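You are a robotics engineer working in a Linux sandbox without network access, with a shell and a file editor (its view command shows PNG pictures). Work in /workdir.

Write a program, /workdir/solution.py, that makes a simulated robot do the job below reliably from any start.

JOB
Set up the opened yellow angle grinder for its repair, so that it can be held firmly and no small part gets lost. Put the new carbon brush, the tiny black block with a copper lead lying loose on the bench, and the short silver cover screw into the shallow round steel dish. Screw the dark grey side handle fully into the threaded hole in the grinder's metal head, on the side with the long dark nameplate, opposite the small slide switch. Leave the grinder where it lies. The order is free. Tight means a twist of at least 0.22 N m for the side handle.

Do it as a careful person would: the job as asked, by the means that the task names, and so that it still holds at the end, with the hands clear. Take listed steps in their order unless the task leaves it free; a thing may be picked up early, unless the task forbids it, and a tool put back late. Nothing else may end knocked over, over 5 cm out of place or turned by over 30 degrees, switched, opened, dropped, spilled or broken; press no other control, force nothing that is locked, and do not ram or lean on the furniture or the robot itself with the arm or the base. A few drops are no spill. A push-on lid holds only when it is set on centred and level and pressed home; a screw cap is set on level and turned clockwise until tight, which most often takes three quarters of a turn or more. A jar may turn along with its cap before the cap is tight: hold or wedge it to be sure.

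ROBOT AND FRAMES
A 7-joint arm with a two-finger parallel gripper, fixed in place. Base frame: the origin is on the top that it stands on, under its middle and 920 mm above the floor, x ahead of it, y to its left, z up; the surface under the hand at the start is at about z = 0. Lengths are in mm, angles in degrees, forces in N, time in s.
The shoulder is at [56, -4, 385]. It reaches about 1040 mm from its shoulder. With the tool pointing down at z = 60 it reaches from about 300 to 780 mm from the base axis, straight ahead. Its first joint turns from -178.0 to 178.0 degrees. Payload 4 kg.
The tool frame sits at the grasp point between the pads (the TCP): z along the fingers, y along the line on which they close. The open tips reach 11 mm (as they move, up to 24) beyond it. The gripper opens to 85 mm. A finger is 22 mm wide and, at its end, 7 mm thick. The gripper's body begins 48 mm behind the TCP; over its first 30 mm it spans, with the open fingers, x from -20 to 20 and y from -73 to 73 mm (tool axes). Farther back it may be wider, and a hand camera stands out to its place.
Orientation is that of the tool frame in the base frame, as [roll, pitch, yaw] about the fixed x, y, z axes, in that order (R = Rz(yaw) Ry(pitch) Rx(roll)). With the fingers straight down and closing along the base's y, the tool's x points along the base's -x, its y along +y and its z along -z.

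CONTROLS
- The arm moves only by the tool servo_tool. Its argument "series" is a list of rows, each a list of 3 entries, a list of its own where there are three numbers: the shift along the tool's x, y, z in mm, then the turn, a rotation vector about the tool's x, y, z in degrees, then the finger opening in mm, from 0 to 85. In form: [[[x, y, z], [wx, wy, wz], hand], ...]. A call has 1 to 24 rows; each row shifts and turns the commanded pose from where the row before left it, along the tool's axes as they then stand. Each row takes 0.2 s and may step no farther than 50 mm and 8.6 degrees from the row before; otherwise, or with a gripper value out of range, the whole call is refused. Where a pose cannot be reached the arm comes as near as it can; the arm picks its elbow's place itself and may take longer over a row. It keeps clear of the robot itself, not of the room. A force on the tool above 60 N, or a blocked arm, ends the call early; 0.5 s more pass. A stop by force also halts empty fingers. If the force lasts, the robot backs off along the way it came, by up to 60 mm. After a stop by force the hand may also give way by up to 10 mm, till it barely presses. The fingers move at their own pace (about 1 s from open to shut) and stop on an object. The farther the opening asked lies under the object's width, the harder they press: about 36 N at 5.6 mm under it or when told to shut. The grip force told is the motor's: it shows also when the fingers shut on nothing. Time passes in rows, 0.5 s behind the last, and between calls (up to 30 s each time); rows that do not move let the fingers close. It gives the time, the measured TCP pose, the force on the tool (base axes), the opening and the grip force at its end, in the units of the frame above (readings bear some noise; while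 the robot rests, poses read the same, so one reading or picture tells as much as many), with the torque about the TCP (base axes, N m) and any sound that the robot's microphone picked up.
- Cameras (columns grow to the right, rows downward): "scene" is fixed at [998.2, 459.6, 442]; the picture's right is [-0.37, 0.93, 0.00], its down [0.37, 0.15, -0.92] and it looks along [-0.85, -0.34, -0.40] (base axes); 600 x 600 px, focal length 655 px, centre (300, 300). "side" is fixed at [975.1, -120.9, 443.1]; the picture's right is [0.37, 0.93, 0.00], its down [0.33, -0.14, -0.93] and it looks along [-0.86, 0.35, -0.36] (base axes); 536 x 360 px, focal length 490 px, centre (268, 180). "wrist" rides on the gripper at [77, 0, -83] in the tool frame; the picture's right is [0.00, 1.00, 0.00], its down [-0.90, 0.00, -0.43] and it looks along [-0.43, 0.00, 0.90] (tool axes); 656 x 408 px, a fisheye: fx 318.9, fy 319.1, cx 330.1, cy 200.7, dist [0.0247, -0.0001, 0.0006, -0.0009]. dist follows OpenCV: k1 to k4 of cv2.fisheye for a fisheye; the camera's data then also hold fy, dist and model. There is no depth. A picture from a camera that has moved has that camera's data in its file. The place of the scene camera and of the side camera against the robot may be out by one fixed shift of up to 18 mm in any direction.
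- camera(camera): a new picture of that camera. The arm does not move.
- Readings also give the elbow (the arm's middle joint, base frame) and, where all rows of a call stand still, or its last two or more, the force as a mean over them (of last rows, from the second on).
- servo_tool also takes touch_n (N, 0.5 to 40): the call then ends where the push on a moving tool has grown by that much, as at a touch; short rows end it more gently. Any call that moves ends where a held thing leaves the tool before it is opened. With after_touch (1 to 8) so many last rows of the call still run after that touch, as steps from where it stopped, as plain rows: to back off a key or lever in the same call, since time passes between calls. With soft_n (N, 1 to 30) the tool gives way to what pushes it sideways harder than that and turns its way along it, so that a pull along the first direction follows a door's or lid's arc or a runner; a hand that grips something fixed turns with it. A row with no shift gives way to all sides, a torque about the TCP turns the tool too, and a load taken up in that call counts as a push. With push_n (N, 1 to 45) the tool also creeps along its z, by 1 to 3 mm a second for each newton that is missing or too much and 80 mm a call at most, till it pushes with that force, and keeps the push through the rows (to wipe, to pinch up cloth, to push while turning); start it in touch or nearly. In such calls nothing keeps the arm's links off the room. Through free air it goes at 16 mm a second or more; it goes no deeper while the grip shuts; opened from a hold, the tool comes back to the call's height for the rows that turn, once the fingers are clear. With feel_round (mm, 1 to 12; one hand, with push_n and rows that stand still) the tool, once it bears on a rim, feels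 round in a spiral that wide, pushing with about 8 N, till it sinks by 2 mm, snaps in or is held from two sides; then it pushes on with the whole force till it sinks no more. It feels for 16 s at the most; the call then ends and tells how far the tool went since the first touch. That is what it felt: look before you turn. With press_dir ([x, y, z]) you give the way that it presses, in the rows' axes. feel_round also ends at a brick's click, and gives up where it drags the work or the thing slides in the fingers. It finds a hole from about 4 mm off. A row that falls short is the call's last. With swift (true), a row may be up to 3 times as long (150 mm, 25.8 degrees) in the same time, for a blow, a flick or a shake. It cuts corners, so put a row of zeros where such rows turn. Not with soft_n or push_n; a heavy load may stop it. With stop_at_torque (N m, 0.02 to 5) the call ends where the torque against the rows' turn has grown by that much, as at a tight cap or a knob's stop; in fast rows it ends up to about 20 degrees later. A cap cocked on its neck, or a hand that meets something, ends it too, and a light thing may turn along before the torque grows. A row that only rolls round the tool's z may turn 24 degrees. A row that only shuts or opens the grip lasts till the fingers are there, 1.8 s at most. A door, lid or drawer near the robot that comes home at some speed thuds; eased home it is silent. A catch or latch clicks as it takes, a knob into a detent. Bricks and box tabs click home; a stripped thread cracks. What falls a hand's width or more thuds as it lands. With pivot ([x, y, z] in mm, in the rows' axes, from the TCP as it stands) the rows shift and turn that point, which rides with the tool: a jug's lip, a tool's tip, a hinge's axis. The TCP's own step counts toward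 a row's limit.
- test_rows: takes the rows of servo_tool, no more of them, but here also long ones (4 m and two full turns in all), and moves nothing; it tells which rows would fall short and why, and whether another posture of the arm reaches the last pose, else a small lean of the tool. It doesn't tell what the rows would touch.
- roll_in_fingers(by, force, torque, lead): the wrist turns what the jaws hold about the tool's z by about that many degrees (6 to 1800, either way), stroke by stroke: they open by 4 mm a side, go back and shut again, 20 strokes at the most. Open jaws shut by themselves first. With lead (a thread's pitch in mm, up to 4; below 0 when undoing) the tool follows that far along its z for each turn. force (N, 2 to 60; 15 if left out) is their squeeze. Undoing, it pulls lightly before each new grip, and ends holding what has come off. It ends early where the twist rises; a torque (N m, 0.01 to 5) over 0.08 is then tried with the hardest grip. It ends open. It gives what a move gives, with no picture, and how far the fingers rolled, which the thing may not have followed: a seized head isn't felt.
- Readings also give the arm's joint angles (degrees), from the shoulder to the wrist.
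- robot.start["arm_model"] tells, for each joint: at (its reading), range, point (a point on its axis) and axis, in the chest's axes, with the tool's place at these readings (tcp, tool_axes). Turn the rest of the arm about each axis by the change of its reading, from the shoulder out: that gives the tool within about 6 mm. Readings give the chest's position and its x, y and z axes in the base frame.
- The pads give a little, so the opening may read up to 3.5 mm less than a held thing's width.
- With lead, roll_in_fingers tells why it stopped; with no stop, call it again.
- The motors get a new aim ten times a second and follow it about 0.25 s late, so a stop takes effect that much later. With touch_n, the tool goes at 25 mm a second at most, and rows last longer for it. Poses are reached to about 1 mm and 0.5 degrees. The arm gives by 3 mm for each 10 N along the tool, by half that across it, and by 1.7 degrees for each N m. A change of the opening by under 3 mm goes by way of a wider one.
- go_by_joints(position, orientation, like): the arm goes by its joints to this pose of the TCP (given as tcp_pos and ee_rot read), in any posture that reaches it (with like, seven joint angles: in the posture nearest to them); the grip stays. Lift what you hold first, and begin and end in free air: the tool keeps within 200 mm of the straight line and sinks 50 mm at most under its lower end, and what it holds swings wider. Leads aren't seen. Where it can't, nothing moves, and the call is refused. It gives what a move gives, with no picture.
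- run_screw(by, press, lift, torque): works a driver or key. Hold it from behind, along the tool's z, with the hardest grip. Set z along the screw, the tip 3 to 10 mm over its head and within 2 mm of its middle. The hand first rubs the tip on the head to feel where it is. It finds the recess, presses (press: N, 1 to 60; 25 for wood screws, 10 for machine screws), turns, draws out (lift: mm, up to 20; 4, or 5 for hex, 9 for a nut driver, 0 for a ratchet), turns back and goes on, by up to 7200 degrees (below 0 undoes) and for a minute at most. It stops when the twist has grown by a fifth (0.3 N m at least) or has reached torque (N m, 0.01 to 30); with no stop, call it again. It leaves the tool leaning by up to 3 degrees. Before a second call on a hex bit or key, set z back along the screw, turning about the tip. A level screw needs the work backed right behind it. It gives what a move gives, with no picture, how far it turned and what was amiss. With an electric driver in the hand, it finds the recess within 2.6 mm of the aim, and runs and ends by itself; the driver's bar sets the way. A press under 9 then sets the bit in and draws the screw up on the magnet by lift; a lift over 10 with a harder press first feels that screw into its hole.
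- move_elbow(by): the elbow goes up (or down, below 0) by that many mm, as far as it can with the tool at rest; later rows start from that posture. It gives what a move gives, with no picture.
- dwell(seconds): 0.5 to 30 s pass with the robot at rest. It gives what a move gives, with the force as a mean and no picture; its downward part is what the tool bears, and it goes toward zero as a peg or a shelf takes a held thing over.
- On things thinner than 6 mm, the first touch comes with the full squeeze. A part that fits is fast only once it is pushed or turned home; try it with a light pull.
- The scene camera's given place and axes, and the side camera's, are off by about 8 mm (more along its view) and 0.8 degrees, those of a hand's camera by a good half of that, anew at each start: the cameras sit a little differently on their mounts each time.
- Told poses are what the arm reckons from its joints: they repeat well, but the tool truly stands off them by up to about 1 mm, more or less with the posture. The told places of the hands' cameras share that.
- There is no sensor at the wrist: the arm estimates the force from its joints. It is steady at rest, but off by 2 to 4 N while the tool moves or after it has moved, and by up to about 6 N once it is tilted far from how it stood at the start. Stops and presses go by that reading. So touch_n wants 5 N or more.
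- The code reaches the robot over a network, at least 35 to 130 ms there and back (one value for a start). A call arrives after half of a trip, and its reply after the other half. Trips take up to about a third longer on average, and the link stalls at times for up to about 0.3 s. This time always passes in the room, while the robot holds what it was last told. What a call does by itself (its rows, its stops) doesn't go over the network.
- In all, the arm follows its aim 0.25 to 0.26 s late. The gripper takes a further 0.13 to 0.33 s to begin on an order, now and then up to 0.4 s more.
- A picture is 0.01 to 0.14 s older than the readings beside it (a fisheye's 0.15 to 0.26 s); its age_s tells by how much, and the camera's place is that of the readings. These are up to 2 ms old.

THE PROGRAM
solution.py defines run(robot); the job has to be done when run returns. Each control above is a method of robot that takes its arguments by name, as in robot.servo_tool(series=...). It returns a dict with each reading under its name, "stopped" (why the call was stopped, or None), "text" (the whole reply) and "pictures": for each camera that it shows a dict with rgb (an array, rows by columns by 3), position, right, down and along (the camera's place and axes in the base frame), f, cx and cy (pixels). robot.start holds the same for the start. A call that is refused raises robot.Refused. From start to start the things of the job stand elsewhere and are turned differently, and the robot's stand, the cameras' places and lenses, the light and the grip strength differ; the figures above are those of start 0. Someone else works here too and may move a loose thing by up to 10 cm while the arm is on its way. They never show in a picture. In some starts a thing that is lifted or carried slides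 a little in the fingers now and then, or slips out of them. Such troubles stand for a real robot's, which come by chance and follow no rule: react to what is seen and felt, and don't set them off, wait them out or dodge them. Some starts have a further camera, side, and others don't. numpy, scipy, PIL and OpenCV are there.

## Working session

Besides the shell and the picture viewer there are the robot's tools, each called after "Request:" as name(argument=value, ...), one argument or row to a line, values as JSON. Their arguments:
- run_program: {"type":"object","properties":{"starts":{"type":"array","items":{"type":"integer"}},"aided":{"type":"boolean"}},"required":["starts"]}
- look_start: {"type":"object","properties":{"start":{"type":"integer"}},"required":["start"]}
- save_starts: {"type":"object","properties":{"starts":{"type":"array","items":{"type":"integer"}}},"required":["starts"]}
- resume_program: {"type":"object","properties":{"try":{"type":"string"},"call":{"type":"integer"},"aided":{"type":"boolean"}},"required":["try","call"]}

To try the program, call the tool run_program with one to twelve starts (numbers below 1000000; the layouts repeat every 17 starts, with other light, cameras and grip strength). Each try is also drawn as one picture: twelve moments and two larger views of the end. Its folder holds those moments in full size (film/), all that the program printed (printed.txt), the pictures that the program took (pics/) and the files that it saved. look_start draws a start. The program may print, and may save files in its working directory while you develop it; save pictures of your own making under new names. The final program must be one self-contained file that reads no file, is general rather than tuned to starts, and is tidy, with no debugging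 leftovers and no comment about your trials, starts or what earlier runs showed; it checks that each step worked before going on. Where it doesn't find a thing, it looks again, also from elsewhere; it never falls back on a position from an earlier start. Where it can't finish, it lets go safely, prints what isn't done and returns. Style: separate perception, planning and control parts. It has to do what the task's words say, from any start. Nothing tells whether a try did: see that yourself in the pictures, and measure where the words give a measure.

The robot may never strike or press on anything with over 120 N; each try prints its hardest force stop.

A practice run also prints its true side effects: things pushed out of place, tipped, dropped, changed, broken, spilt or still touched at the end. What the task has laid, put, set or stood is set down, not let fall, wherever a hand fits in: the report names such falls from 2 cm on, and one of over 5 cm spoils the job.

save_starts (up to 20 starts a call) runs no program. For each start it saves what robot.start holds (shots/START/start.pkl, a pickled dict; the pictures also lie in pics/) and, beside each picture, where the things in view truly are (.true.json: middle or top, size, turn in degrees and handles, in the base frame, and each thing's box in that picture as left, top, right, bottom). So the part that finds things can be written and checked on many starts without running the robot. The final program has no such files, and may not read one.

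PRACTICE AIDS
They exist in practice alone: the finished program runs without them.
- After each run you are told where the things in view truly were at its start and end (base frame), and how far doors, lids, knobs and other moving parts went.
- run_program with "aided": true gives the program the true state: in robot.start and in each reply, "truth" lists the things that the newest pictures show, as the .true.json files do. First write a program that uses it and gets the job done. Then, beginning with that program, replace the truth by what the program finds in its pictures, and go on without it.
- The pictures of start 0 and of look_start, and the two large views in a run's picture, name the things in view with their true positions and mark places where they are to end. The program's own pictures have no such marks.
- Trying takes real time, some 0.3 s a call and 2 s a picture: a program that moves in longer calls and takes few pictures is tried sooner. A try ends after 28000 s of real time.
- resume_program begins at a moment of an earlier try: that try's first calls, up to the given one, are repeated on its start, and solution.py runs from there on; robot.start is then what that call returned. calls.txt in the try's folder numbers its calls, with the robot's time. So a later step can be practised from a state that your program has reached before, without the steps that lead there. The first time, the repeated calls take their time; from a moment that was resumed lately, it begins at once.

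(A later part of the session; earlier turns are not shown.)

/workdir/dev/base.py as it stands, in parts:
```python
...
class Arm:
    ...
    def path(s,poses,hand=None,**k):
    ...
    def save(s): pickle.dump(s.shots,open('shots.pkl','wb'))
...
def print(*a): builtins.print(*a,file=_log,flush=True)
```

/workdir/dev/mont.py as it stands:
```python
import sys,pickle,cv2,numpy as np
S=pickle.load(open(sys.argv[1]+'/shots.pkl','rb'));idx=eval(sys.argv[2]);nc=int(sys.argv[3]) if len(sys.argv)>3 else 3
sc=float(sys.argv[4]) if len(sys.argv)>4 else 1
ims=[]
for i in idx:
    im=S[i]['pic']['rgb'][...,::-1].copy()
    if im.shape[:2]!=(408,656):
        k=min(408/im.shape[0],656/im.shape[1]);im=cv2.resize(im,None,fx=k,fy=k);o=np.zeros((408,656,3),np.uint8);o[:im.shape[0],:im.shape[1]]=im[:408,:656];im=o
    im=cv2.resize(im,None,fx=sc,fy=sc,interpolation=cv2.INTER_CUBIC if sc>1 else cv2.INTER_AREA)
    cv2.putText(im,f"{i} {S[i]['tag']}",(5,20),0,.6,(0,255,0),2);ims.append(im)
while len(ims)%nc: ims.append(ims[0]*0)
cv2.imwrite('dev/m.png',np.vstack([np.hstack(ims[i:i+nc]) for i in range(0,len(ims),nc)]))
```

```bash
cd /workdir; for R in $(ls -d runs/* | tail -4); do echo $R; sed -E 's/\] \[[^]]*\] F/] F/; s/ T \[[^]]*\]//' $R/log.txt | grep -E "MOVED|>>|OFF|^lift|^over|^front|^slant|^face" | cut -c1-150; done
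```

```text
runs/010_start12
lift t 53.5 e [-0.25 -0.5  -0.1 ] F [ 1.1 -0.3  0.4] w 14.4 31.5 q [  14   62  -37   77   40   54 -104] 
   MOVED new carbon brush [544.0, 309.0, 3.0] -> [544.0, 309.0, 78.0] 43.0 90 tcp [543.8 308.5  99.9] t 53.5
over t 57.8 e [-0.12  0.91 -0.64] F [0.5 0.7 0.3] w 14.4 32.0 q [ 45  51 -51 135  81  38 -85] 
   MOVED new carbon brush [544.0, 309.0, 78.0] -> [107.0, 285.0, 78.0] 164.0 90 tcp [107.2 285.2  99.4] t 57.8
   MOVED new carbon brush [107.0, 285.0, 78.0] -> [107.0, 287.0, 17.0] 164.0 90 tcp [107.6 284.8  99.9] t 66.8
lift t 84.0 e [-0.   -0.21 -0.2 ] F [ 1.7 -0.6 -0.1] w 7.2 32.0 q [   4   58  -41   92   47   49 -109] 
   MOVED cover screw [514.0, 238.0, 3.0] -> [513.0, 236.0, 78.0] 48.0 81 tcp [513.  236.8  99.8] t 84.0
over t 88.2 e [-0.64 -0.92 -1.69] F [1.9 0.5 0.3] w 6.8 31.8 q [ 35  54 -55 136  83  42 -79] 
   MOVED cover screw [513.0, 236.0, 78.0] -> [146.0, 275.0, 76.0] 170.0 81 tcp [145.6 274.1  98.3] t 88.2
   MOVED cover screw [146.0, 275.0, 76.0] -> [146.0, 276.0, 17.0] 169.0 83 tcp [146.1 274.7 100. ] t 97.2
face t 108.1 e [0.44 0.56 1.01] F [ 0.3 -1.5  1. ] w 85.2 0.0 q [-38  81 -65  66  43  84 -62] 
OFF slant t 119.3 e [1.14 0.73 1.48] F [0.6 0.2 1. ] w 85.2 0.1 q [-38  96 -86  53  62 100 118] 
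slant t 119.3 e [1.14 0.73 1.48] F [0.6 0.2 1. ] w 85.2 0.1 q [-38  96 -86  53  62 100 118] 
OFF graze t 122.2 e [0.82 0.24 1.91] F [1.1 0.3 1.1] w 85.2 0.1 q [-52  89 -83  89  77  85 100] 
OFF graze t 123.2 e [1.08 0.79 1.88] F [ 1.3 -1.3 -1.3] w 85.2 0.0 q [-48  89 -83  85  77  85  99] 
   >> ['out of reach, approached as far as the arm can: row 18 (row 18: joint 4 at its end (1 is at the shoulder); short by 6.0 mm and 3.0 degrees)']
   >> ['out of reach, approached as far as the arm can: row 1 (row 1: joint 4 at its end (1 is at the shoulder); short by 11.0 mm and 6.0 degrees)']
OFF mid side handle t 130.1 e [ 73.26 -67.66   7.34] F [1.3 1.  0.6] w 85.2 0.0 q [-40  67 -86 145 101  70 -98] 
   >> ['stops so far: 1, the hardest at 84 N', 'stopped in row 4: the force on the tool passed its limit at 84 N (the readings are from after the stop
   >> ['stops so far: 1, the hardest at 84 N']
   >> ['stops so far: 1, the hardest at 84 N']
lift t 137.3 e [-1.27 -1.38  2.07] F [1.  0.5 1.3] w 0.0 26.2 q [ -20   74  -76  142   98   74 -111] 
   >> ['stops so far: 1, the hardest at 84 N']
runs/010_start14
lift t 48.9 e [-0.57 -0.4  -0.1 ] F [0.  0.4 1.2] w 14.4 20.4 q [ 44  62  22  66 -23  57 -64] 
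   MOVED new carbon brush [580.0, 345.0, 3.0] -> [579.0, 344.0, 78.0] 42.0 90 tcp [579.4 343.6  99.9] t 48.9
over t 52.7 e [0.14 0.66 0.98] F [ 2.1 -0.3  1.6] w 14.4 21.0 q [62 56 -3 76  3 48 -4] 
   MOVED new carbon brush [579.0, 344.0, 78.0] -> [318.0, 522.0, 79.0] 148.0 90 tcp [319.2 522.7 101. ] t 52.7
   MOVED new carbon brush [318.0, 522.0, 79.0] -> [319.0, 522.0, 17.0] 149.0 90 tcp [319.  522.3  99.9] t 61.6
lift t 77.3 e [-0.7  -0.66 -0.4 ] F [1.2 0.5 1.5] w 7.2 20.8 q [ 43  56  26  83 -29  48 -53] 
   MOVED cover screw [549.0, 274.0, 3.0] -> [547.0, 271.0, 77.0] 48.0 82 tcp [547.3 271.3  99.6] t 77.3
over t 81.3 e [-1.65 -1.15  0.47] F [ 0.8 -0.4  0.4] w 7.2 20.3 q [60 56  2 76 -2 48  4] 
   MOVED cover screw [547.0, 271.0, 77.0] -> [353.0, 502.0, 78.0] 155.0 82 tcp [352.6 501.9 100.5] t 81.3
   MOVED cover screw [353.0, 502.0, 78.0] -> [352.0, 502.0, 17.0] 155.0 83 tcp [353.7 502.   99.9] t 90.7
OFF grinder t 96.3 e [-2.02 -1.31  0.1 ] F [0.3 0.2 0.5] w 85.2 0.1 q [ 62  43  49 114 -17  26 -55] 
runs/010_start4
lift t 48.9 e [-0.13  0.12 -0.2 ] F [-0.1  2.3  0.7] w 14.4 22.3 q [ 44  57  23  79 -25  50 -59] 
   MOVED new carbon brush [544.0, 309.0, 3.0] -> [544.0, 309.0, 78.0] 44.0 90 tcp [543.9 309.1  99.8] t 48.9
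over t 52.8 e [-0.72  0.37 -1.41] F [-0.3 -0.1  1.2] w 14.4 22.7 q [65 49 -3 95  4 36 -6] 
   MOVED new carbon brush [544.0, 309.0, 78.0] -> [255.0, 461.0, 77.0] 153.0 90 tcp [254.3 461.7  98.6] t 52.8
   MOVED new carbon brush [255.0, 461.0, 77.0] -> [255.0, 462.0, 17.0] 152.0 90 tcp [254.6 461.1  99.5] t 62.1
lift t 78.5 e [-0.    0.62  0.  ] F [ 0.5  2.5 -0.1] w 7.2 22.5 q [ 42  51  25  93 -29  42 -49] 
   MOVED cover screw [513.0, 237.0, 3.0] -> [513.0, 237.0, 78.0] 45.0 81 tcp [513.  237.6 100. ] t 78.5
over t 82.4 e [ 0.45  1.05 -1.21] F [ 0.9 -0.1  2.3] w 7.2 23.1 q [62 49 -1 95  2 36  1] 
   MOVED cover screw [513.0, 237.0, 78.0] -> [292.0, 445.0, 77.0] 155.0 81 tcp [291.7 445.4  98.8] t 82.4
   MOVED cover screw [292.0, 445.0, 77.0] -> [293.0, 445.0, 17.0] 156.0 83 tcp [291.3 443.9  99.5] t 91.6
face t 102.1 e [ 0.52  0.66 -0.61] F [0.5 1.6 1.2] w 85.2 0.0 q [ -7  64  14  68 -28  78 -16] 
slant t 113.4 e [ 0.37  0.97 -0.78] F [-1.4  0.   1.7] w 85.2 0.2 q [-28  78 -34  54  14  84 140] 
   >> ['out of reach, approached as far as the arm can: row 18 (row 18: joint 4 at its end (1 is at the shoulder); short by 10.0 mm and 6.0 degrees)']
   >> ['out of reach, approached as far as the arm can: row 1 (row 1: joint 4 at its end (1 is at the shoulder); short by 11.0 mm and 6.0 degrees)']
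OFF mid side handle t 124.3 e [ 76.04 -71.5    5.38] F [0.4 1.7 1.2] w 85.2 0.1 q [-30  38 -50 145 -62 -29  71] 
   MOVED side handle thread [475.0, -21.0, 58.0] -> [474.0, -28.0, 51.0] 49.0 90 tcp [408.5  54.3  41.1] t 129.3
   MOVED worn grinding disc [440.0, -13.0, 18.0] -> [442.0, -17.0, 9.0] 49.0 180 tcp [408.5  54.3  41.1] t 129.3
   MOVED angle grinder [521.0, 70.0, 39.0] -> [515.0, 67.0, 47.0] 139.0 90 tcp [408.5  54.3  41.1] t 129.3
   MOVED side handle thread [474.0, -28.0, 51.0] -> [464.0, -26.0, 51.0] 38.0 90 tcp [408.8  56.7  34.4] t 131.0
   MOVED worn grinding disc [442.0, -17.0, 9.0] -> [435.0, -9.0, 9.0] 38.0 180 tcp [408.8  56.7  34.4] t 131.0
   MOVED angle grinder [515.0, 67.0, 47.0] -> [522.0, 59.0, 47.0] 128.0 90 tcp [408.8  56.7  34.4] t 131.0
lift t 132.8 e [ 78.64 -45.17   3.55] F [-1.5 -0.8 -0.5] w 0.0 17.3 q [  -8   42  -21  130 -101  -13  110] 
   MOVED side handle thread [464.0, -26.0, 51.0] -> [471.0, -21.0, 58.0] 39.0 89 tcp [414.4  57.1  94.6] t 132.8
   MOVED worn grinding disc [435.0, -9.0, 9.0] -> [437.0, -8.0, 18.0] 38.0 171 tcp [414.4  57.1  94.6] t 132.8
   MOVED angle grinder [522.0, 59.0, 47.0] -> [526.0, 64.0, 39.0] 129.0 99 tcp [414.4  57.1  94.6] t 132.8
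   >> ['out of reach, approached as far as the arm can: row 9 (row 9: joint 7 at its end (1 is at the shoulder); short by 2.0 mm and 6.0 degrees)']
   >> ['out of reach, approached as far as the arm can: row 1 (row 1: joint 7 at its end (1 is at the shoulder); short by 2.0 mm and 7.0 degrees)']
runs/010_start8
lift t 49.8 e [ 0.33 -0.12  0.3 ] F [-0.6  0.2 -1. ] w 14.4 36.6 q [ 44  56  21  79 -24  49 -61] 
   MOVED new carbon brush [544.0, 309.0, 3.0] -> [544.0, 309.0, 78.0] 43.0 90 tcp [544.3 308.9 100.3] t 49.8
over t 54.0 e [0.01 0.09 1.18] F [-0.4  0.7 -1.2] w 14.4 37.2 q [ 70  41  -5 117   9  22 -11] 
   MOVED new carbon brush [544.0, 309.0, 78.0] -> [165.0, 381.0, 79.0] 160.0 90 tcp [164.8 380.8 101.2] t 54.0
   MOVED new carbon brush [165.0, 381.0, 79.0] -> [165.0, 382.0, 17.0] 159.0 90 tcp [164.8 380.3  99.7] t 62.9
lift t 79.3 e [ 0.42 -0.35  0.  ] F [-0.8 -0.7  0.8] w 7.0 37.0 q [ 41  51  23  94 -27  41 -50] 
   MOVED cover screw [512.0, 236.0, 3.0] -> [513.0, 238.0, 78.0] 43.0 81 tcp [513.4 236.7 100. ] t 79.3
over t 83.3 e [ 0.14  0.13 -1.01] F [-0.7 -0.5 -0.8] w 6.6 36.1 q [ 66  42  -4 117   6  22  -3] 
   MOVED cover screw [513.0, 238.0, 78.0] -> [203.0, 367.0, 78.0] 158.0 81 tcp [202.9 368.2  99. ] t 83.3
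   MOVED cover screw [203.0, 367.0, 78.0] -> [203.0, 367.0, 17.0] 158.0 83 tcp [202.4 368.4  99.9] t 92.1
OFF face t 99.5 e [1.91 1.55 0.22] F [ 0.5 -0.8 -0.5] w 85.0 0.1 q [  0  46  22  89 -25  58 -13] 
OFF face t 100.9 e [1.57 1.34 0.17] F [-0.8 -0.4 -0.1] w 85.0 0.1 q [-11  61  17  78 -27  74  -6] 
OFF face t 102.3 e [ 1.24  1.93 -0.  ] F [-0.4  0.4 -0.2] w 85.0 0.0 q [ -6  64  16  68 -29  78 -15] 
face t 102.3 e [ 1.24  1.93 -0.  ] F [-0.4  0.4 -0.2] w 85.0 0.0 q [ -6  64  16  68 -29  78 -15] 
OFF slant t 112.0 e [ 1.93  1.75 -0.31] F [ 0.4 -0.2  0.2] w 85.0 0.0 q [-36  74 -32  64  15  79 145] 
OFF slant t 113.2 e [1.36 2.92 0.59] F [-0.1  0.4  0.2] w 85.0 0.0 q [-28  78 -33  54  14  83 141] 
slant t 113.2 e [1.36 2.92 0.59] F [-0.1  0.4  0.2] w 85.0 0.0 q [-28  78 -33  54  14  83 141] 
OFF graze t 114.8 e [1.92 2.36 0.7 ] F [-0.9 -0.1  0.7] w 85.0 0.1 q [-26  62 -28  81  22  52 129] 
OFF graze t 116.0 e [1.89 1.59 0.6 ] F [-0.6 -0.2  0.3] w 85.0 0.1 q [-33  60 -28  90  24  48 133] 
OFF graze t 117.0 e [1.25 2.32 0.2 ] F [-0.9  0.5  0.4] w 85.0 0.0 q [-29  61 -28  86  24  50 131] 
   >> ['out of reach, approached as far as the arm can: row 18 (row 18: joint 4 at its end (1 is at the shoulder); short by 11.0 mm and 6.0 degrees)']
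   >> ['out of reach, approached as far as the arm can: row 1 (row 1: joint 4 at its end (1 is at the shoulder); short by 11.0 mm and 6.0 degrees)']
OFF mid side handle t 123.6 e [ 77.76 -71.06   5.97] F [ 0.8  0.1 -0.4] w 85.0 0.1 q [-30  38 -48 145 -59 -28  71] 
   >> ['stops so far: 1, the hardest at 76 N', 'stopped in row 4: the force on the tool passed its limit at 76 N (the readings are from after the stop
   >> ['stops so far: 1, the hardest at 76 N']
   >> ['stops so far: 1, the hardest at 76 N']
lift t 131.8 e [ 0.4  -1.42  0.74] F [ 1.  -1.3 -0.8] w 0.0 28.8 q [ -1  45 -34 143 -68 -29  60] 
   >> ['stops so far: 1, the hardest at 76 N']
```

```bash
cd /workdir
python3 -c "
import pickle
print([(i,s['tag']) for i,s in enumerate(pickle.load(open('runs/010_start8/shots.pkl','rb')))])"; python3 dev/mont.py runs/010_start8 "[1,8,9,14,22,23,25,27,31]" 3 .85
```

```text
[(0, 'survey'), (1, 'survey'), (2, 'survey'), (3, 'calib'), (4, 'calib'), (5, 'calib'), (6, 'calib'), (7, 'calib'), (8, 'dish'), (9, 'mid new carbon brush'), (10, 'hover new carbon brush'), (11, 'low new carbon brush'), (12, 'grip new carbon brush'), (13, 'lift new carbon brush'), (14, 'overdish new carbon brush'), (15, 'placed new carbon brush'), (16, 'mid cover screw'), (17, 'hover cover screw'), (18, 'low cover screw'), (19, 'grip cover screw'), (20, 'lift cover screw'), (21, 'overdish cover screw'), (22, 'placed cover screw'), (23, 'grinder'), (24, 'face'), (25, 'face'), (26, 'face'), (27, 'slant'), (28, 'slant'), (29, 'graze'), (30, 'graze'), (31, 'graze'), (32, 'mid side handle'), (33, 'hover side handle'), (34, 'low side handle'), (35, 'grip side handle'), (36, 'held'), (37, 'held')]
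```

View /workdir/dev/m.png

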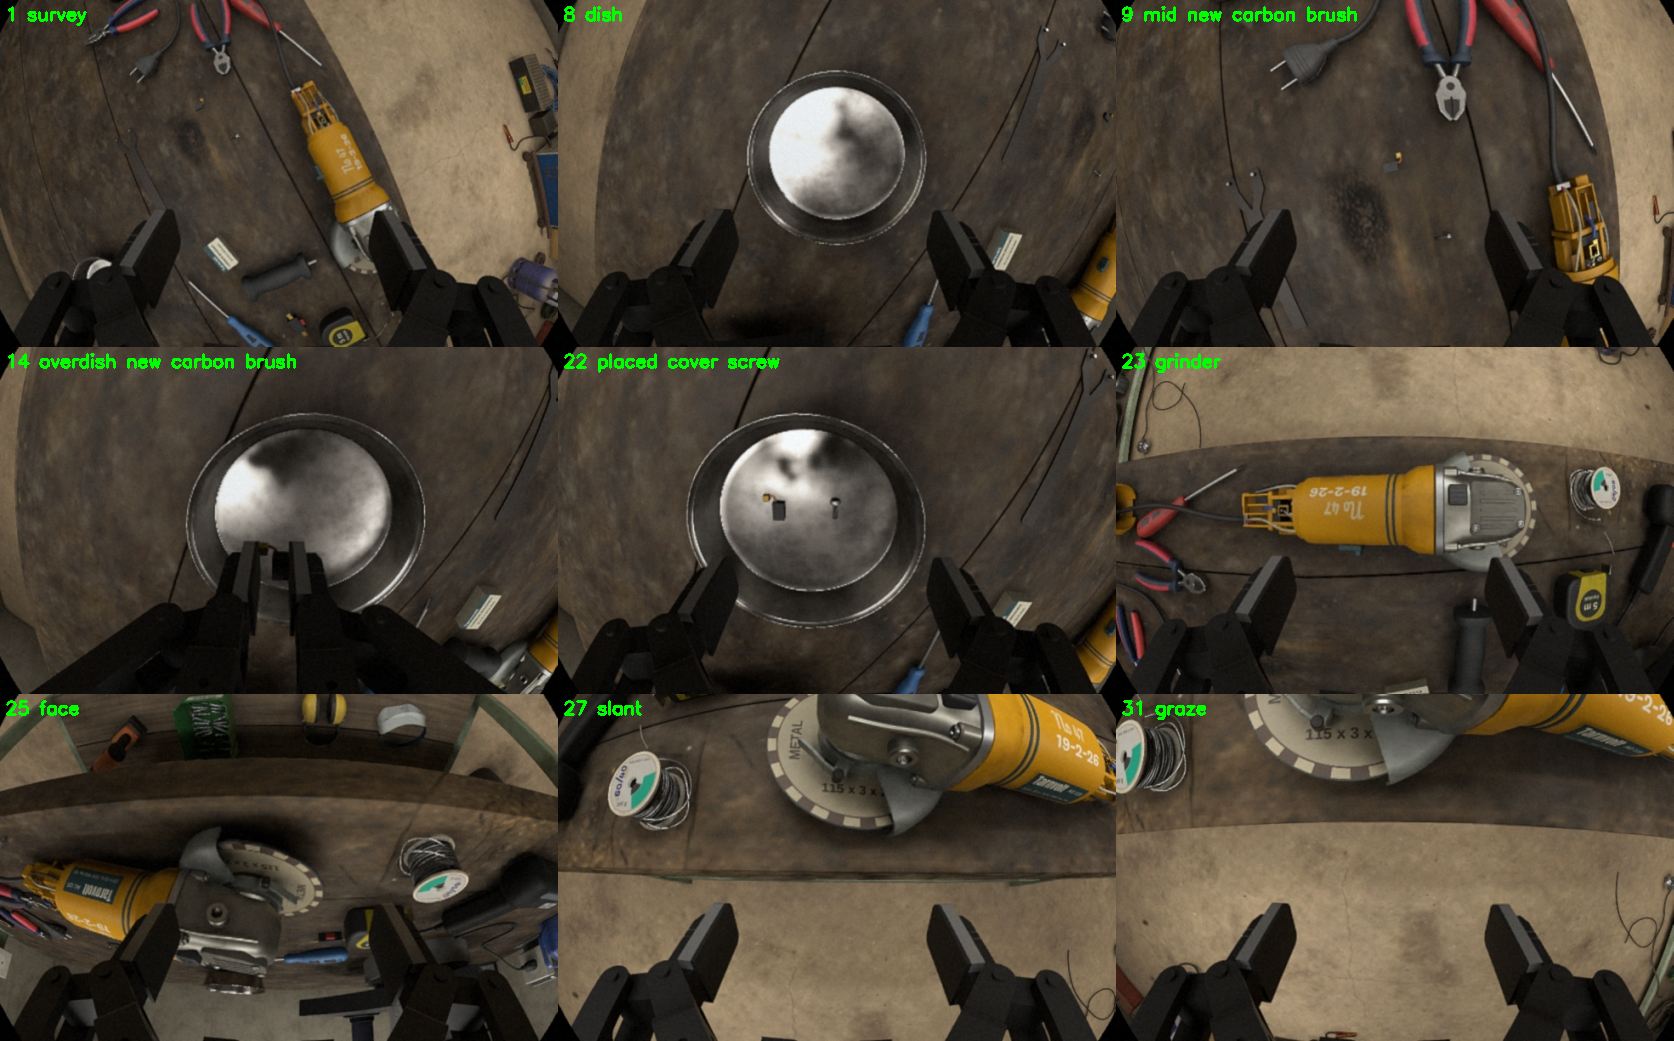

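```bash
cd /workdir; mkdir -p src; cat > src/a_head.py <<'E'
"""Set up the angle grinder for its repair.

The carbon brush and the cover screw go into the steel dish, and the side
handle is screwed into the grinder's head. Lengths are in mm, angles in degrees.
"""
from dataclasses import dataclass
from itertools import combinations, product

import cv2
import numpy as np
from scipy import ndimage
from scipy.optimize import least_squares
from scipy.spatial.transform import Rotation

# ------------------------------------------------------------------ geometry

UP = np.array([0.0, 0.0, 1.0])


class Failure(Exception):
    """A step of the job could not be done."""


def unit(v):
    return v / np.linalg.norm(v, axis=-1, keepdims=True)


def wrap(angle, period=360.0):
    return (angle + period / 2) % period - period / 2


def turn(rotvec):
    return Rotation.from_rotvec(np.asarray(rotvec, float), degrees=True).as_matrix()


def rotvec(matrix):
    return Rotation.from_matrix(matrix).as_rotvec(degrees=True)


def level(angle):
    """The horizontal unit vector with that heading."""
    return np.array([np.cos(np.radians(angle)), np.sin(np.radians(angle)), 0.0])


def heading(v):
    return np.degrees(np.arctan2(v[1], v[0]))


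def at_height(p, z):
    return np.array([p[0], p[1], z], float)


def apart(p, q):
    """Horizontal distance."""
    return np.hypot(p[0] - q[0], p[1] - q[1])


def frame_along(axis):
    """Columns: the axis, the level direction to its left, and the one above it."""
    left = unit(np.cross(UP, axis))
    return np.column_stack([axis, left, np.cross(axis, left)])


@dataclass
class Pose:
    p: np.ndarray
    R: np.ndarray

    def __matmul__(self, other):
        return Pose(self.point(other.p), self.R @ other.R)

    def inverse(self):
        return Pose(-self.R.T @ self.p, self.R.T)

    def point(self, local):
        return self.p + np.asarray(local, float) @ self.R.T

    def local(self, point):
        return (np.asarray(point, float) - self.p) @ self.R

    def shifted(self, by):
        """Shifted along the base axes."""
        return Pose(self.p + by, self.R)

    def moved(self, shift=(0, 0, 0), rotation=(0, 0, 0)):
        """Shifted along its own axes, then turned about them."""
        return Pose(self.point(shift), self.R @ turn(rotation))

    @property
    def axis(self):
        return self.R[:, 0]


def lying(p, angle):
    """A level pose whose x axis has that heading."""
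    return Pose(np.asarray(p, float), frame_along(level(angle)))


E
cat > src/b_view.py <<'E'
# ------------------------------------------------------- perception: cameras


class HandCamera:
    """The fisheye on the gripper: its told mount and the error of that mount."""

    def __init__(self, told_mount):
        self.told_mount = told_mount
        self.error = np.zeros(6)

    def corrected(self, told):
        return told.moved(self.error[:3], self.error[3:])

    @property
    def mount(self):
        return self.corrected(self.told_mount)


def told_pose(picture):
    axes = np.column_stack([picture[name] for name in ("right", "down", "along")])
    return Pose(np.array(picture["position"], float), Rotation.from_matrix(axes).as_matrix())


class View:
    """A picture of the hand camera, with the geometry that belongs to it."""

    def __init__(self, picture, camera, opening):
        self.camera = camera
        self.told = told_pose(picture)
        self.log = np.log(np.asarray(picture["rgb"], np.float32) + 8)
        self.focal = np.array([picture["f"], picture.get("fy", picture["f"])])
        self.centre = np.array([picture["cx"], picture["cy"]]) - 0.5
        self.angles = np.linspace(0, 1.6, 400)
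        self.radii = self.angles * np.polyval([*picture["dist"][::-1], 1], self.angles ** 2)
        self.clear = self._unobstructed(opening)

    @property
    def pose(self):
        return self.camera.corrected(self.told)

    @property
    def tool(self):
        return self.told @ self.camera.told_mount.inverse()

    def project(self, points):
        q = self.pose.local(points)
        off_axis = np.hypot(q[..., 0], q[..., 1]) + 1e-9
        radius = np.interp(np.arctan2(off_axis, q[..., 2]), self.angles, self.radii)
        return q[..., :2] * (radius / off_axis)[..., None] * self.focal + self.centre

    def on_level(self, pixels, z):
        """Where the pixels' rays meet the horizontal plane at that height."""
        q = (pixels - self.centre) / self.focal
        radius = np.hypot(q[..., :1], q[..., 1:]) + 1e-9
        angle = np.interp(radius, self.radii, self.angles)
        pose = self.pose
        rays = np.concatenate([q * np.sin(angle) / radius, np.cos(angle)], -1) @ pose.R.T
        return pose.p + rays * (z - pose.p[2]) / rays[..., 2:]

    def sample(self, pixels):
        """Log colours at a 2-D array of pixels, and which of them show the room."""
        pixels = np.ascontiguousarray(pixels, np.float32)
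        colours = cv2.remap(self.log, pixels, None, cv2.INTER_CUBIC,
                            borderMode=cv2.BORDER_REPLICATE)
        return colours, cv2.remap(self.clear, pixels, None, cv2.INTER_NEAREST) > 0

    def _unobstructed(self, opening):
        rows, cols = self.log.shape[:2]
        clear = np.zeros((rows, cols), np.uint8)
        cv2.circle(clear, tuple(map(int, self.centre)), int(1.08 * self.focal[0]), 1, -1)
        clear[[0, 1, -2, -1]] = clear[:, [0, 1, -2, -1]] = 0
        pad, tip = opening / 2 - 5, 30 - 13 * (opening / 85) ** 2
        for side in (-1, 1):
            finger = (-16, 16), (side * pad, side * (pad + 24)), (-30, tip)
            links = (-24, 24), (side * (pad - 12), side * (pad + 46)), (-80, tip - 44)
            for box in finger, links:
                pixels = self.project(self.tool.point(list(product(*box))))
                cv2.fillConvexPoly(clear, cv2.convexHull(pixels.astype(np.int32)), 0)
        clear[-22:] = 0
        return clear


class Plan:
    """A view redrawn to scale on a plane; columns run along the frame's x, rows along its y."""

    def __init__(self, view, frame, half, scale):
        self.frame, self.scale = frame, scale
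        self.middle = int(half / scale)
        cells = np.indices((2 * self.middle + 1,) * 2)[::-1].transpose(1, 2, 0)
        self.log, self.seen = view.sample(view.project(self.point(cells)))
        self.grey = self.log.mean(-1)

    def point(self, cells):
        flat = (np.asarray(cells, float) - self.middle) * self.scale
        return self.frame.p + flat @ self.frame.R[:, :2].T

    def blur(self, image, width):
        return cv2.GaussianBlur(image, (0, 0), width / self.scale)


def peak_offset(before, peak, after):
    """Where the parabola through three samples has its top."""
    return 0.5 * (before - after) / np.minimum(before - 2 * peak + after, -1e-9)


def match_grain(first, second, reach):
    """Pairs of points at which two plans show the same piece of bench."""
    size, slack = 32, int(reach / first.scale)
    a, b = (np.clip(plan.blur(plan.grey, 0.7) - plan.blur(plan.grey, 4), -0.1, 0.1)
            for plan in (first, second))
    corners = range(slack, len(a) - size - slack, 24)
    pairs = []
    for row, col in product(corners, corners):
        patch = np.s_[row:row + size, col:col + size]
        if not (first.seen[patch].all() and second.seen[patch].all()):
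            continue
        if np.ptp(first.log[patch], axis=(0, 1)).max() > 1.3:
            continue
        area = b[row - slack:row + size + slack, col - slack:col + size + slack]
        score = cv2.matchTemplate(area, a[patch], cv2.TM_CCOEFF_NORMED)
        _, best, _, (x, y) = cv2.minMaxLoc(score)
        if best > 0.6 and 0 < x < 2 * slack and 0 < y < 2 * slack:
            cell = np.array([col, row]) + (size - 1) / 2
            shift = [x - slack + peak_offset(*score[y, x - 1:x + 2]),
                     y - slack + peak_offset(*score[y - 1:y + 2, x])]
            pairs.append([first.point(cell), second.point(cell + shift)])
    return np.array(pairs).reshape(-1, 2, 3)


def calibrate(camera, views, spot):
    """Find the mount's error: with it, all views agree on the bench's grain round the spot."""
    spread = np.array([5, 5, 5, 0.5, 0.5, 0.5])
    for reach in (24, 4):
        plans = [Plan(view, lying(spot, 0), 200, 0.8) for view in views]
        matches = []
        for i, j in combinations(range(len(views)), 2):
            pairs = match_grain(plans[i], plans[j], reach)
            matches.append((views[i], views[i].project(pairs[:, 0]),
                            views[j], views[j].project(pairs[:, 1])))

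        def misfit(error):
            camera.error = error
            gaps = [(a.on_level(pa, 0) - b.on_level(pb, 0))[:, :2] for a, pa, b, pb in matches]
            return np.append(np.concatenate(gaps), 0.3 * error / spread)

        for loss, scale in ("soft_l1", 1.0), ("cauchy", 0.3):
            fit = least_squares(misfit, camera.error, loss=loss, f_scale=scale, x_scale=spread)
            camera.error = fit.x
    gaps = np.abs(fit.fun[:-6])
    DEBUG("calib", camera.error, len(gaps), np.median(gaps))
    return len(gaps) > 100 and np.median(gaps) < 0.6


E
cat > dev/lib.py <<'E'
import glob,pickle,sys,time,os
import numpy as np
np.set_printoptions(precision=2,suppress=True,linewidth=200)
def DEBUG(*a):
    if VERB[0]: print('   ',*[round(float(x),3) if isinstance(x,(float,np.floating)) else x for x in a])
VERB=[True]
for f in sorted(glob.glob('/workdir/src/*.py')): exec(compile(open(f).read(),f,'exec'))
def load(run,cal=True):
    S=pickle.load(open(run+'/shots.pkl','rb'))
    S=[s for s in S if 'dist' in s['pic']]
    ms=[Pose(s['p'],s['R']).inverse()@told_pose(s['pic']) for s in S]
    cam=HandCamera(Pose(np.mean([m.p for m in ms],0),Rotation.from_matrix([m.R for m in ms]).mean().as_matrix()))
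    for s in S:
        s['v']=View(s['pic'],cam,s['width']);s['T']={t['name']:t for t in s['truth'] or []}
    if cal:
        if os.path.exists(run+'/cal.npy'): cam.error=np.load(run+'/cal.npy')
        elif 'cal' in S[-1]: cam.error=S[-1]['cal']
        else:
            calibrate(cam,[s['v'] for s in S if s['tag']=='calib'],np.array([400,270,0.]));np.save(run+'/cal.npy',cam.error)
    return S,cam
def rgb(log,g=.75): return (255*(np.clip(np.exp(log)-8,0,255)/255)**g).astype(np.uint8)[...,::-1].copy()
def sheet(ims,nc,sz=None,name='dev/m.png'):
    if sz: ims=[cv2.resize(i,(sz,int(sz*i.shape[0]/i.shape[1])),interpolation=cv2.INTER_CUBIC if sz>i.shape[1] else cv2.INTER_AREA) for i in ims]
    ims=[i if i.ndim==3 else np.dstack([i]*3) for i in ims]
    while len(ims)%nc: ims.append(ims[0]*0)
    cv2.imwrite(name,np.vstack([np.hstack(ims[i:i+nc]) for i in range(0,len(ims),nc)]))
E
cat > dev/t.py <<'E'
exec(open('dev/lib.py').read())
ims=[]
for r in (4,8,12,14):
    t=time.time();S,cam=load(f'runs/010_start{r}');print(r,cam.told_mount.p,rotvec(cam.told_mount.R),time.time()-t)
    for n in ('new carbon brush','cover screw'):
        c=np.array(S[0]['T'][n]['centre'])
        for s in [S[1],S[4]]+[s for s in S if s['tag'] in ('mid '+n,'hover '+n,'low '+n)]:
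            im=rgb(Plan(s['v'],lying(c,45),16,.2).log);cv2.drawMarker(im,(80,80),(0,255,0),0,5);ims.append(im)
sheet(ims,10)
E
python3 dev/t.py
```

```text
    calib [ 2.11  1.15 -3.32  0.1   0.11  0.02] 2832 0.245
4 [ 77.1    0.03 -83.63] [-20.   -19.93  88.4 ] 1.5002336502075195
    calib [ 2.06  4.25  5.09 -0.12  0.2   0.09] 2042 0.285
8 [ 76.94   0.18 -83.8 ] [-19.96 -20.01  88.38] 1.4343316555023193
    calib [ 1.42 -0.7   4.38  0.01 -0.21 -0.46] 2620 0.181
12 [ 77.13  -0.15 -83.69] [-19.96 -19.97  88.36] 1.2075445652008057
    calib [-2.56 -1.34 -1.49 -0.18  0.54  0.11] 2344 0.354
14 [ 76.99  -0.17 -83.66] [-19.9  -19.95  88.45] 1.1799414157867432Traceback (most recent call last):
  File "/workdir/dev/t.py", line 6, in <module>
    c=np.array(S[0]['T'][n]['centre'])
               ~~~~~~~~~^^^
KeyError: 'cover screw'
```

View /workdir/dev/m.png

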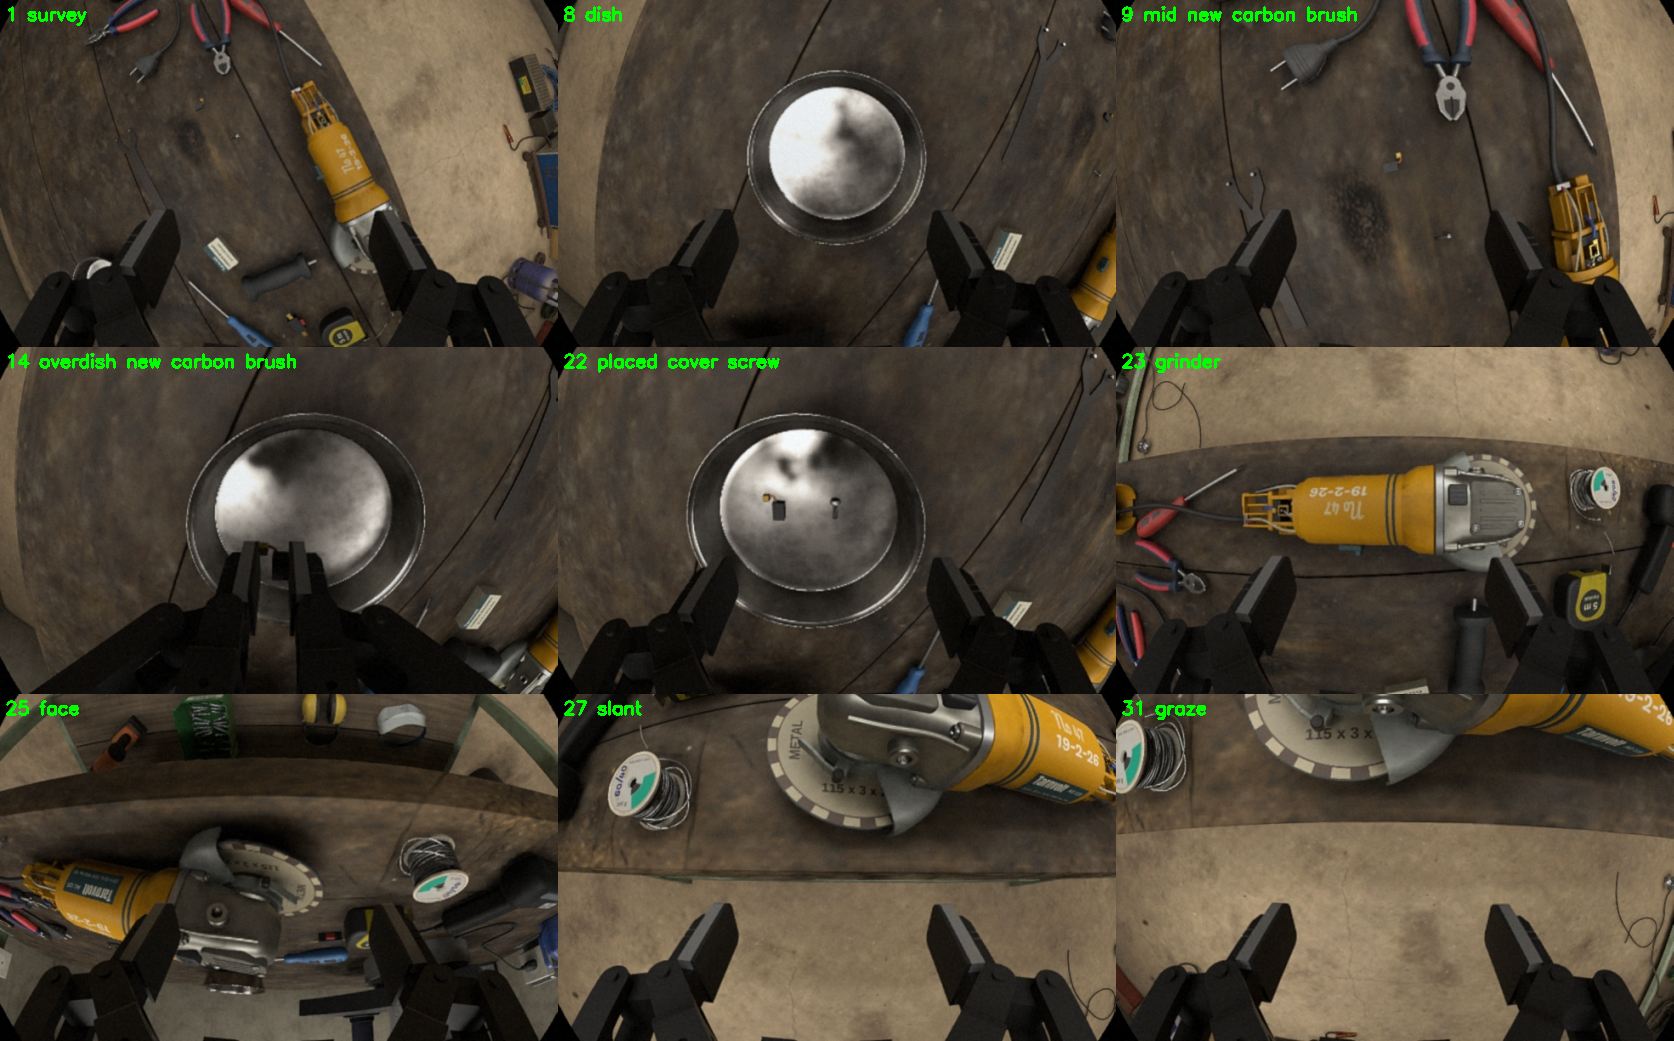

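```bash
cd /workdir; cat > dev/t.py <<'E'
exec(open('dev/lib.py').read())
ims=[]
for r in (4,8,12,14):
    S,cam=load(f'runs/010_start{r}')
    for n in ('new carbon brush','cover screw'):
        c=np.array([s['T'][n]['centre'] for s in S if n in s['T']][0])
        for s in [S[1],S[4]]+[s for s in S if s['tag'] in ('mid '+n,'hover '+n,'low '+n)]:
            im=rgb(Plan(s['v'],lying(c,45),16,.2).log);cv2.drawMarker(im,(80,80),(0,255,0),0,5);ims.append(im)
    views=[s['v'] for s in S if s['tag']=='calib'];spot=np.array([400,270,0.])
    plans = [Plan(view, lying(spot, 0), 200, 0.8) for view in views];M=[]
    for i, j in combinations(range(len(views)), 2):
        pairs = match_grain(plans[i], plans[j], 4);M.append((i, views[i].project(pairs[:, 0]),j, views[j].project(pairs[:, 1])))
    f0,c0,r0=views[0].focal,views[0].centre,views[0].radii;T0=[v.told for v in views];e0=cam.error.copy()
    for sl,sp in ((0,0),(1,0),(0,1),(1,1)):
        sp_=np.r_[5,5,5,.5,.5,.5,np.array([.01,3,3,.01])*max(sl,1e-5),np.tile([.3,.3,.3,.04,.04,.04],5)*max(sp,1e-5)]
        def mis(y):
            x=y*sp_;cam.error=x[:6]
            for k,v in enumerate(views):
                v.focal=f0*(1+x[6]);v.centre=c0+x[7:9];v.radii=r0+x[9]*v.angles**3;v.told=T0[k].moved(x[10+6*k:13+6*k],x[13+6*k:16+6*k])
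            return np.r_[np.concatenate([(views[a].on_level(pa, 0) - views[b].on_level(pb, 0))[:, :2] for a, pa, b, pb in M]).ravel(),.15*y]
        f=least_squares(mis,np.r_[e0/sp_[:6],np.zeros(34)],loss='soft_l1',f_scale=.2);x=f.x*sp_
        print(r,sl,sp,x[:6],x[6:10]*[100,1,1,100],np.median(abs(f.fun)).round(3),x[10:].reshape(5,6).std(0) if sp else '')
sheet(ims,10)
E
rm dev/m.png; python3 dev/t.py
```

```text
4 0 0 [ 2.18  1.13 -3.17  0.1   0.09  0.  ] [-0. -0.  0. -0.] 0.251 
4 1 0 [ 2.01  0.96 -1.31  0.13 -0.43 -0.  ] [-0.87 -3.04 -0.35 -0.44] 0.246 
4 0 1 [  0.49 -16.87 237.92   0.13  -0.05   0.  ] [ 0.  0. -0. -0.] 0.007 [ 0.11 13.5  40.31  0.03  0.01  0.01]
4 1 1 [  0.49 -16.86 237.82   0.03  -0.11   0.  ] [ 0.05 -0.34  0.6  -0.19] 0.007 [ 0.11 13.5  40.29  0.03  0.01  0.01]
8 0 0 [ 2.29  4.19  5.15 -0.13  0.15  0.06] [-0. -0.  0. -0.] 0.284 
8 1 0 [ 1.99  3.99  7.49 -0.07 -0.9  -0.03] [-1.17 -6.06 -0.58 -0.21] 0.283 
8 0 1 [  0.39 -16.1  236.28  -0.16  -0.06  -0.05] [-0. -0. -0. -0.] 0.011 [ 0.3  13.25 39.89  0.03  0.02  0.01]
8 1 1 [  0.39 -16.09 236.18  -0.2   -0.14  -0.06] [ 0.03 -0.51  0.13 -0.18] 0.011 [ 0.3  13.25 39.87  0.03  0.02  0.01]
12 0 0 [ 1.46 -0.69  4.47  0.02 -0.22 -0.45] [ 0. -0. -0. -0.] 0.182 
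12 1 0 [ 1.31 -0.78  4.79  0.09 -0.56 -0.47] [-0.07 -2.02 -0.46 -0.11] 0.185 
12 0 1 [  0.55 -16.59 233.95   0.04  -0.33  -0.31] [ 0.  0. -0.  0.] 0.008 [ 0.12 13.12 39.78  0.02  0.01  0.03]
12 1 1 [  0.55 -16.58 233.87  -0.    -0.38  -0.31] [-0.01 -0.34  0.31  0.06] 0.008 [ 0.12 13.11 39.77  0.02  0.01  0.03]
14 0 0 [-2.4  -1.34 -1.72 -0.18  0.5   0.08] [ 0. -0.  0.  0.] 0.353 
14 1 0 [-3.15 -1.03 -5.53 -0.43 -1.    0.07] [ 1.87 -9.32  1.84  0.8 ] 0.335 
14 0 1 [  0.33 -16.37 237.11  -0.16   0.35  -0.14] [ 0. -0. -0.  0.] 0.009 [ 0.18 13.14 40.08  0.03  0.01  0.02]
14 1 1 [  0.32 -16.36 236.97  -0.22   0.15  -0.16] [ 0.11 -1.31  0.32 -0.02] 0.009 [ 0.18 13.13 40.06  0.03  0.01  0.02]
```

View /workdir/dev/m.png

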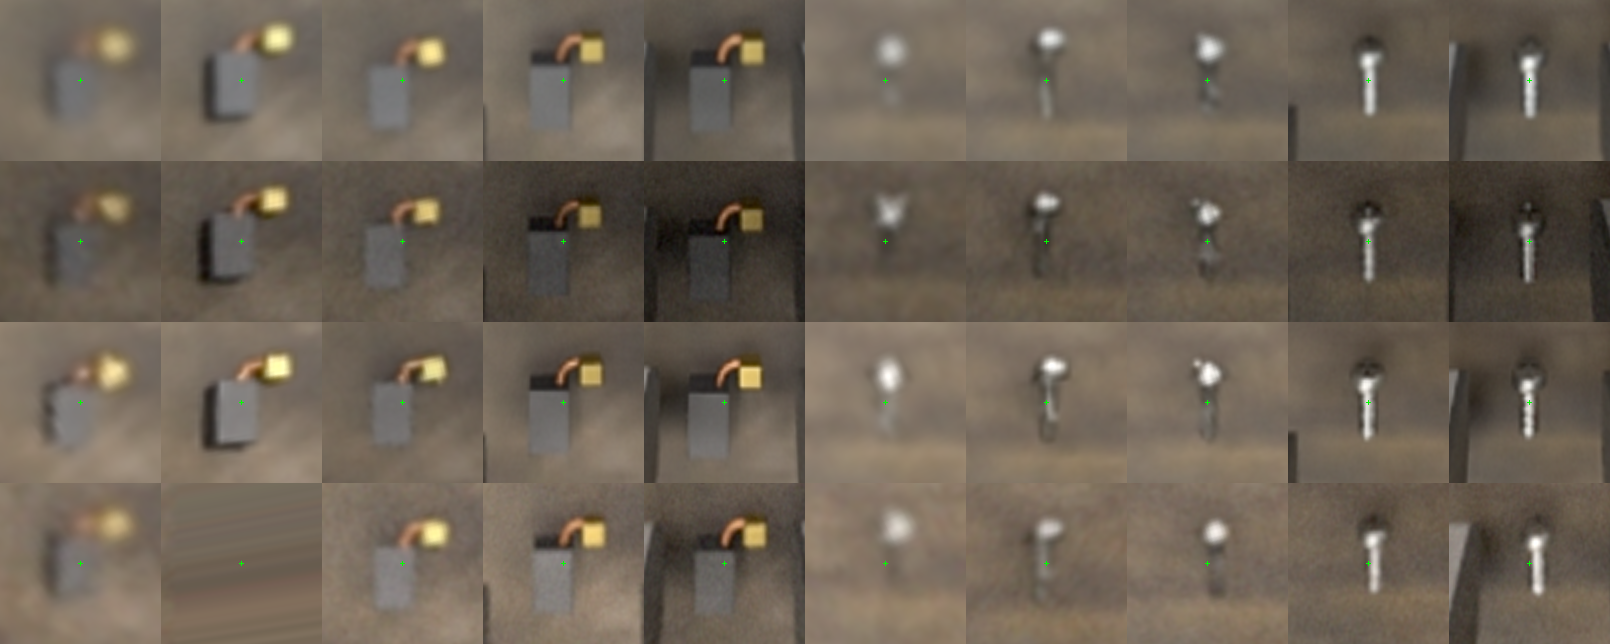

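```bash
cd /workdir; sed -i 's/gaps = \[(a.on_level(pa, 0) - b.on_level(pb, 0))\[:, :2\] for/gaps = [b.project(a.on_level(pa, 0)) - pb for/' src/b_view.py; rm runs/*/cal.npy
sed -i 's/(views\[a\].on_level(pa, 0) - views\[b\].on_level(pb, 0))\[:, :2\]/views[b].project(views[a].on_level(pa, 0))-pb/; s/in ((0,0),(1,0),(0,1),(1,1))/in ((0,1),(1,1))/' dev/t.py; python3 dev/t.py
cat > dev/t2.py <<'E'
exec(open('dev/lib.py').read())
ims=[]
for r in (8,14):
    S,cam=load(f'runs/010_start{r}')
    for i in (7,):
        P=Plan(S[i]['v'],lying([430,200,3],0),320,1.)
        w=P.blur(P.log[...,0]-P.log[...,2],1.2);m=np.median(w[P.seen]);print(m,np.percentile(w[P.seen],[5,25,75,95]))
        ims+=[rgb(P.log)*P.seen[...,None],np.clip(128+(w-m)*400,0,255).astype(np.uint8)*P.seen]
sheet(ims,2)
E
rm dev/m.png; python3 dev/t2.py
```

```text
    calib [ 2.03  1.14 -3.45  0.1   0.12  0.05] 2842 0.253
4 0 1 [ 2.74  1.26 -2.39  0.11 -0.01  0.01] [ 0. -0.  0. -0.] 0.136 [0.1  0.46 0.21 0.06 0.04 0.06]
4 1 1 [ 2.76  1.03 -1.88  0.04 -0.07  0.04] [ 0.3  -0.21  0.36 -0.55] 0.133 [0.07 0.7  0.22 0.1  0.03 0.05]
    calib [ 1.85  4.19  4.7  -0.13  0.24  0.12] 2054 0.306
8 0 1 [ 3.22  4.06  5.42 -0.2   0.06 -0.1 ] [-0. -0.  0. -0.] 0.197 [0.17 0.38 0.28 0.18 0.13 0.05]
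8 1 1 [ 3.16  3.67  5.74 -0.22 -0.09 -0.1 ] [ 0.6  -0.63  0.29 -0.51] 0.191 [0.13 0.72 0.28 0.21 0.11 0.04]
    calib [ 1.28 -0.68  4.19  0.02 -0.18 -0.53] 2614 0.189
12 0 1 [ 2.01 -0.44  4.03  0.05 -0.31 -0.28] [ 0. -0.  0. -0.] 0.108 [0.12 0.28 0.19 0.07 0.05 0.07]
12 1 1 [ 2.01 -0.57  4.16 -0.03 -0.41 -0.28] [ 0.35 -0.45  0.4  -0.28] 0.106 [0.09 0.49 0.22 0.09 0.04 0.06]
    calib [-2.79 -1.52 -2.07 -0.22  0.59  0.14] 2368 0.381
14 0 1 [-1.67 -0.85 -4.93 -0.18  0.42 -0.34] [ 0. -0.  0. -0.] 0.183 [0.19 0.18 0.14 0.11 0.13 0.1 ]
14 1 1 [-1.75 -1.07 -5.02 -0.3   0.15 -0.3 ] [ 0.68 -1.49  0.59 -0.32] 0.176 [0.2  0.51 0.17 0.13 0.09 0.09]
0.29682317 [0.08 0.24 0.36 0.99]
0.3157926 [0.06 0.26 0.37 0.92]
```

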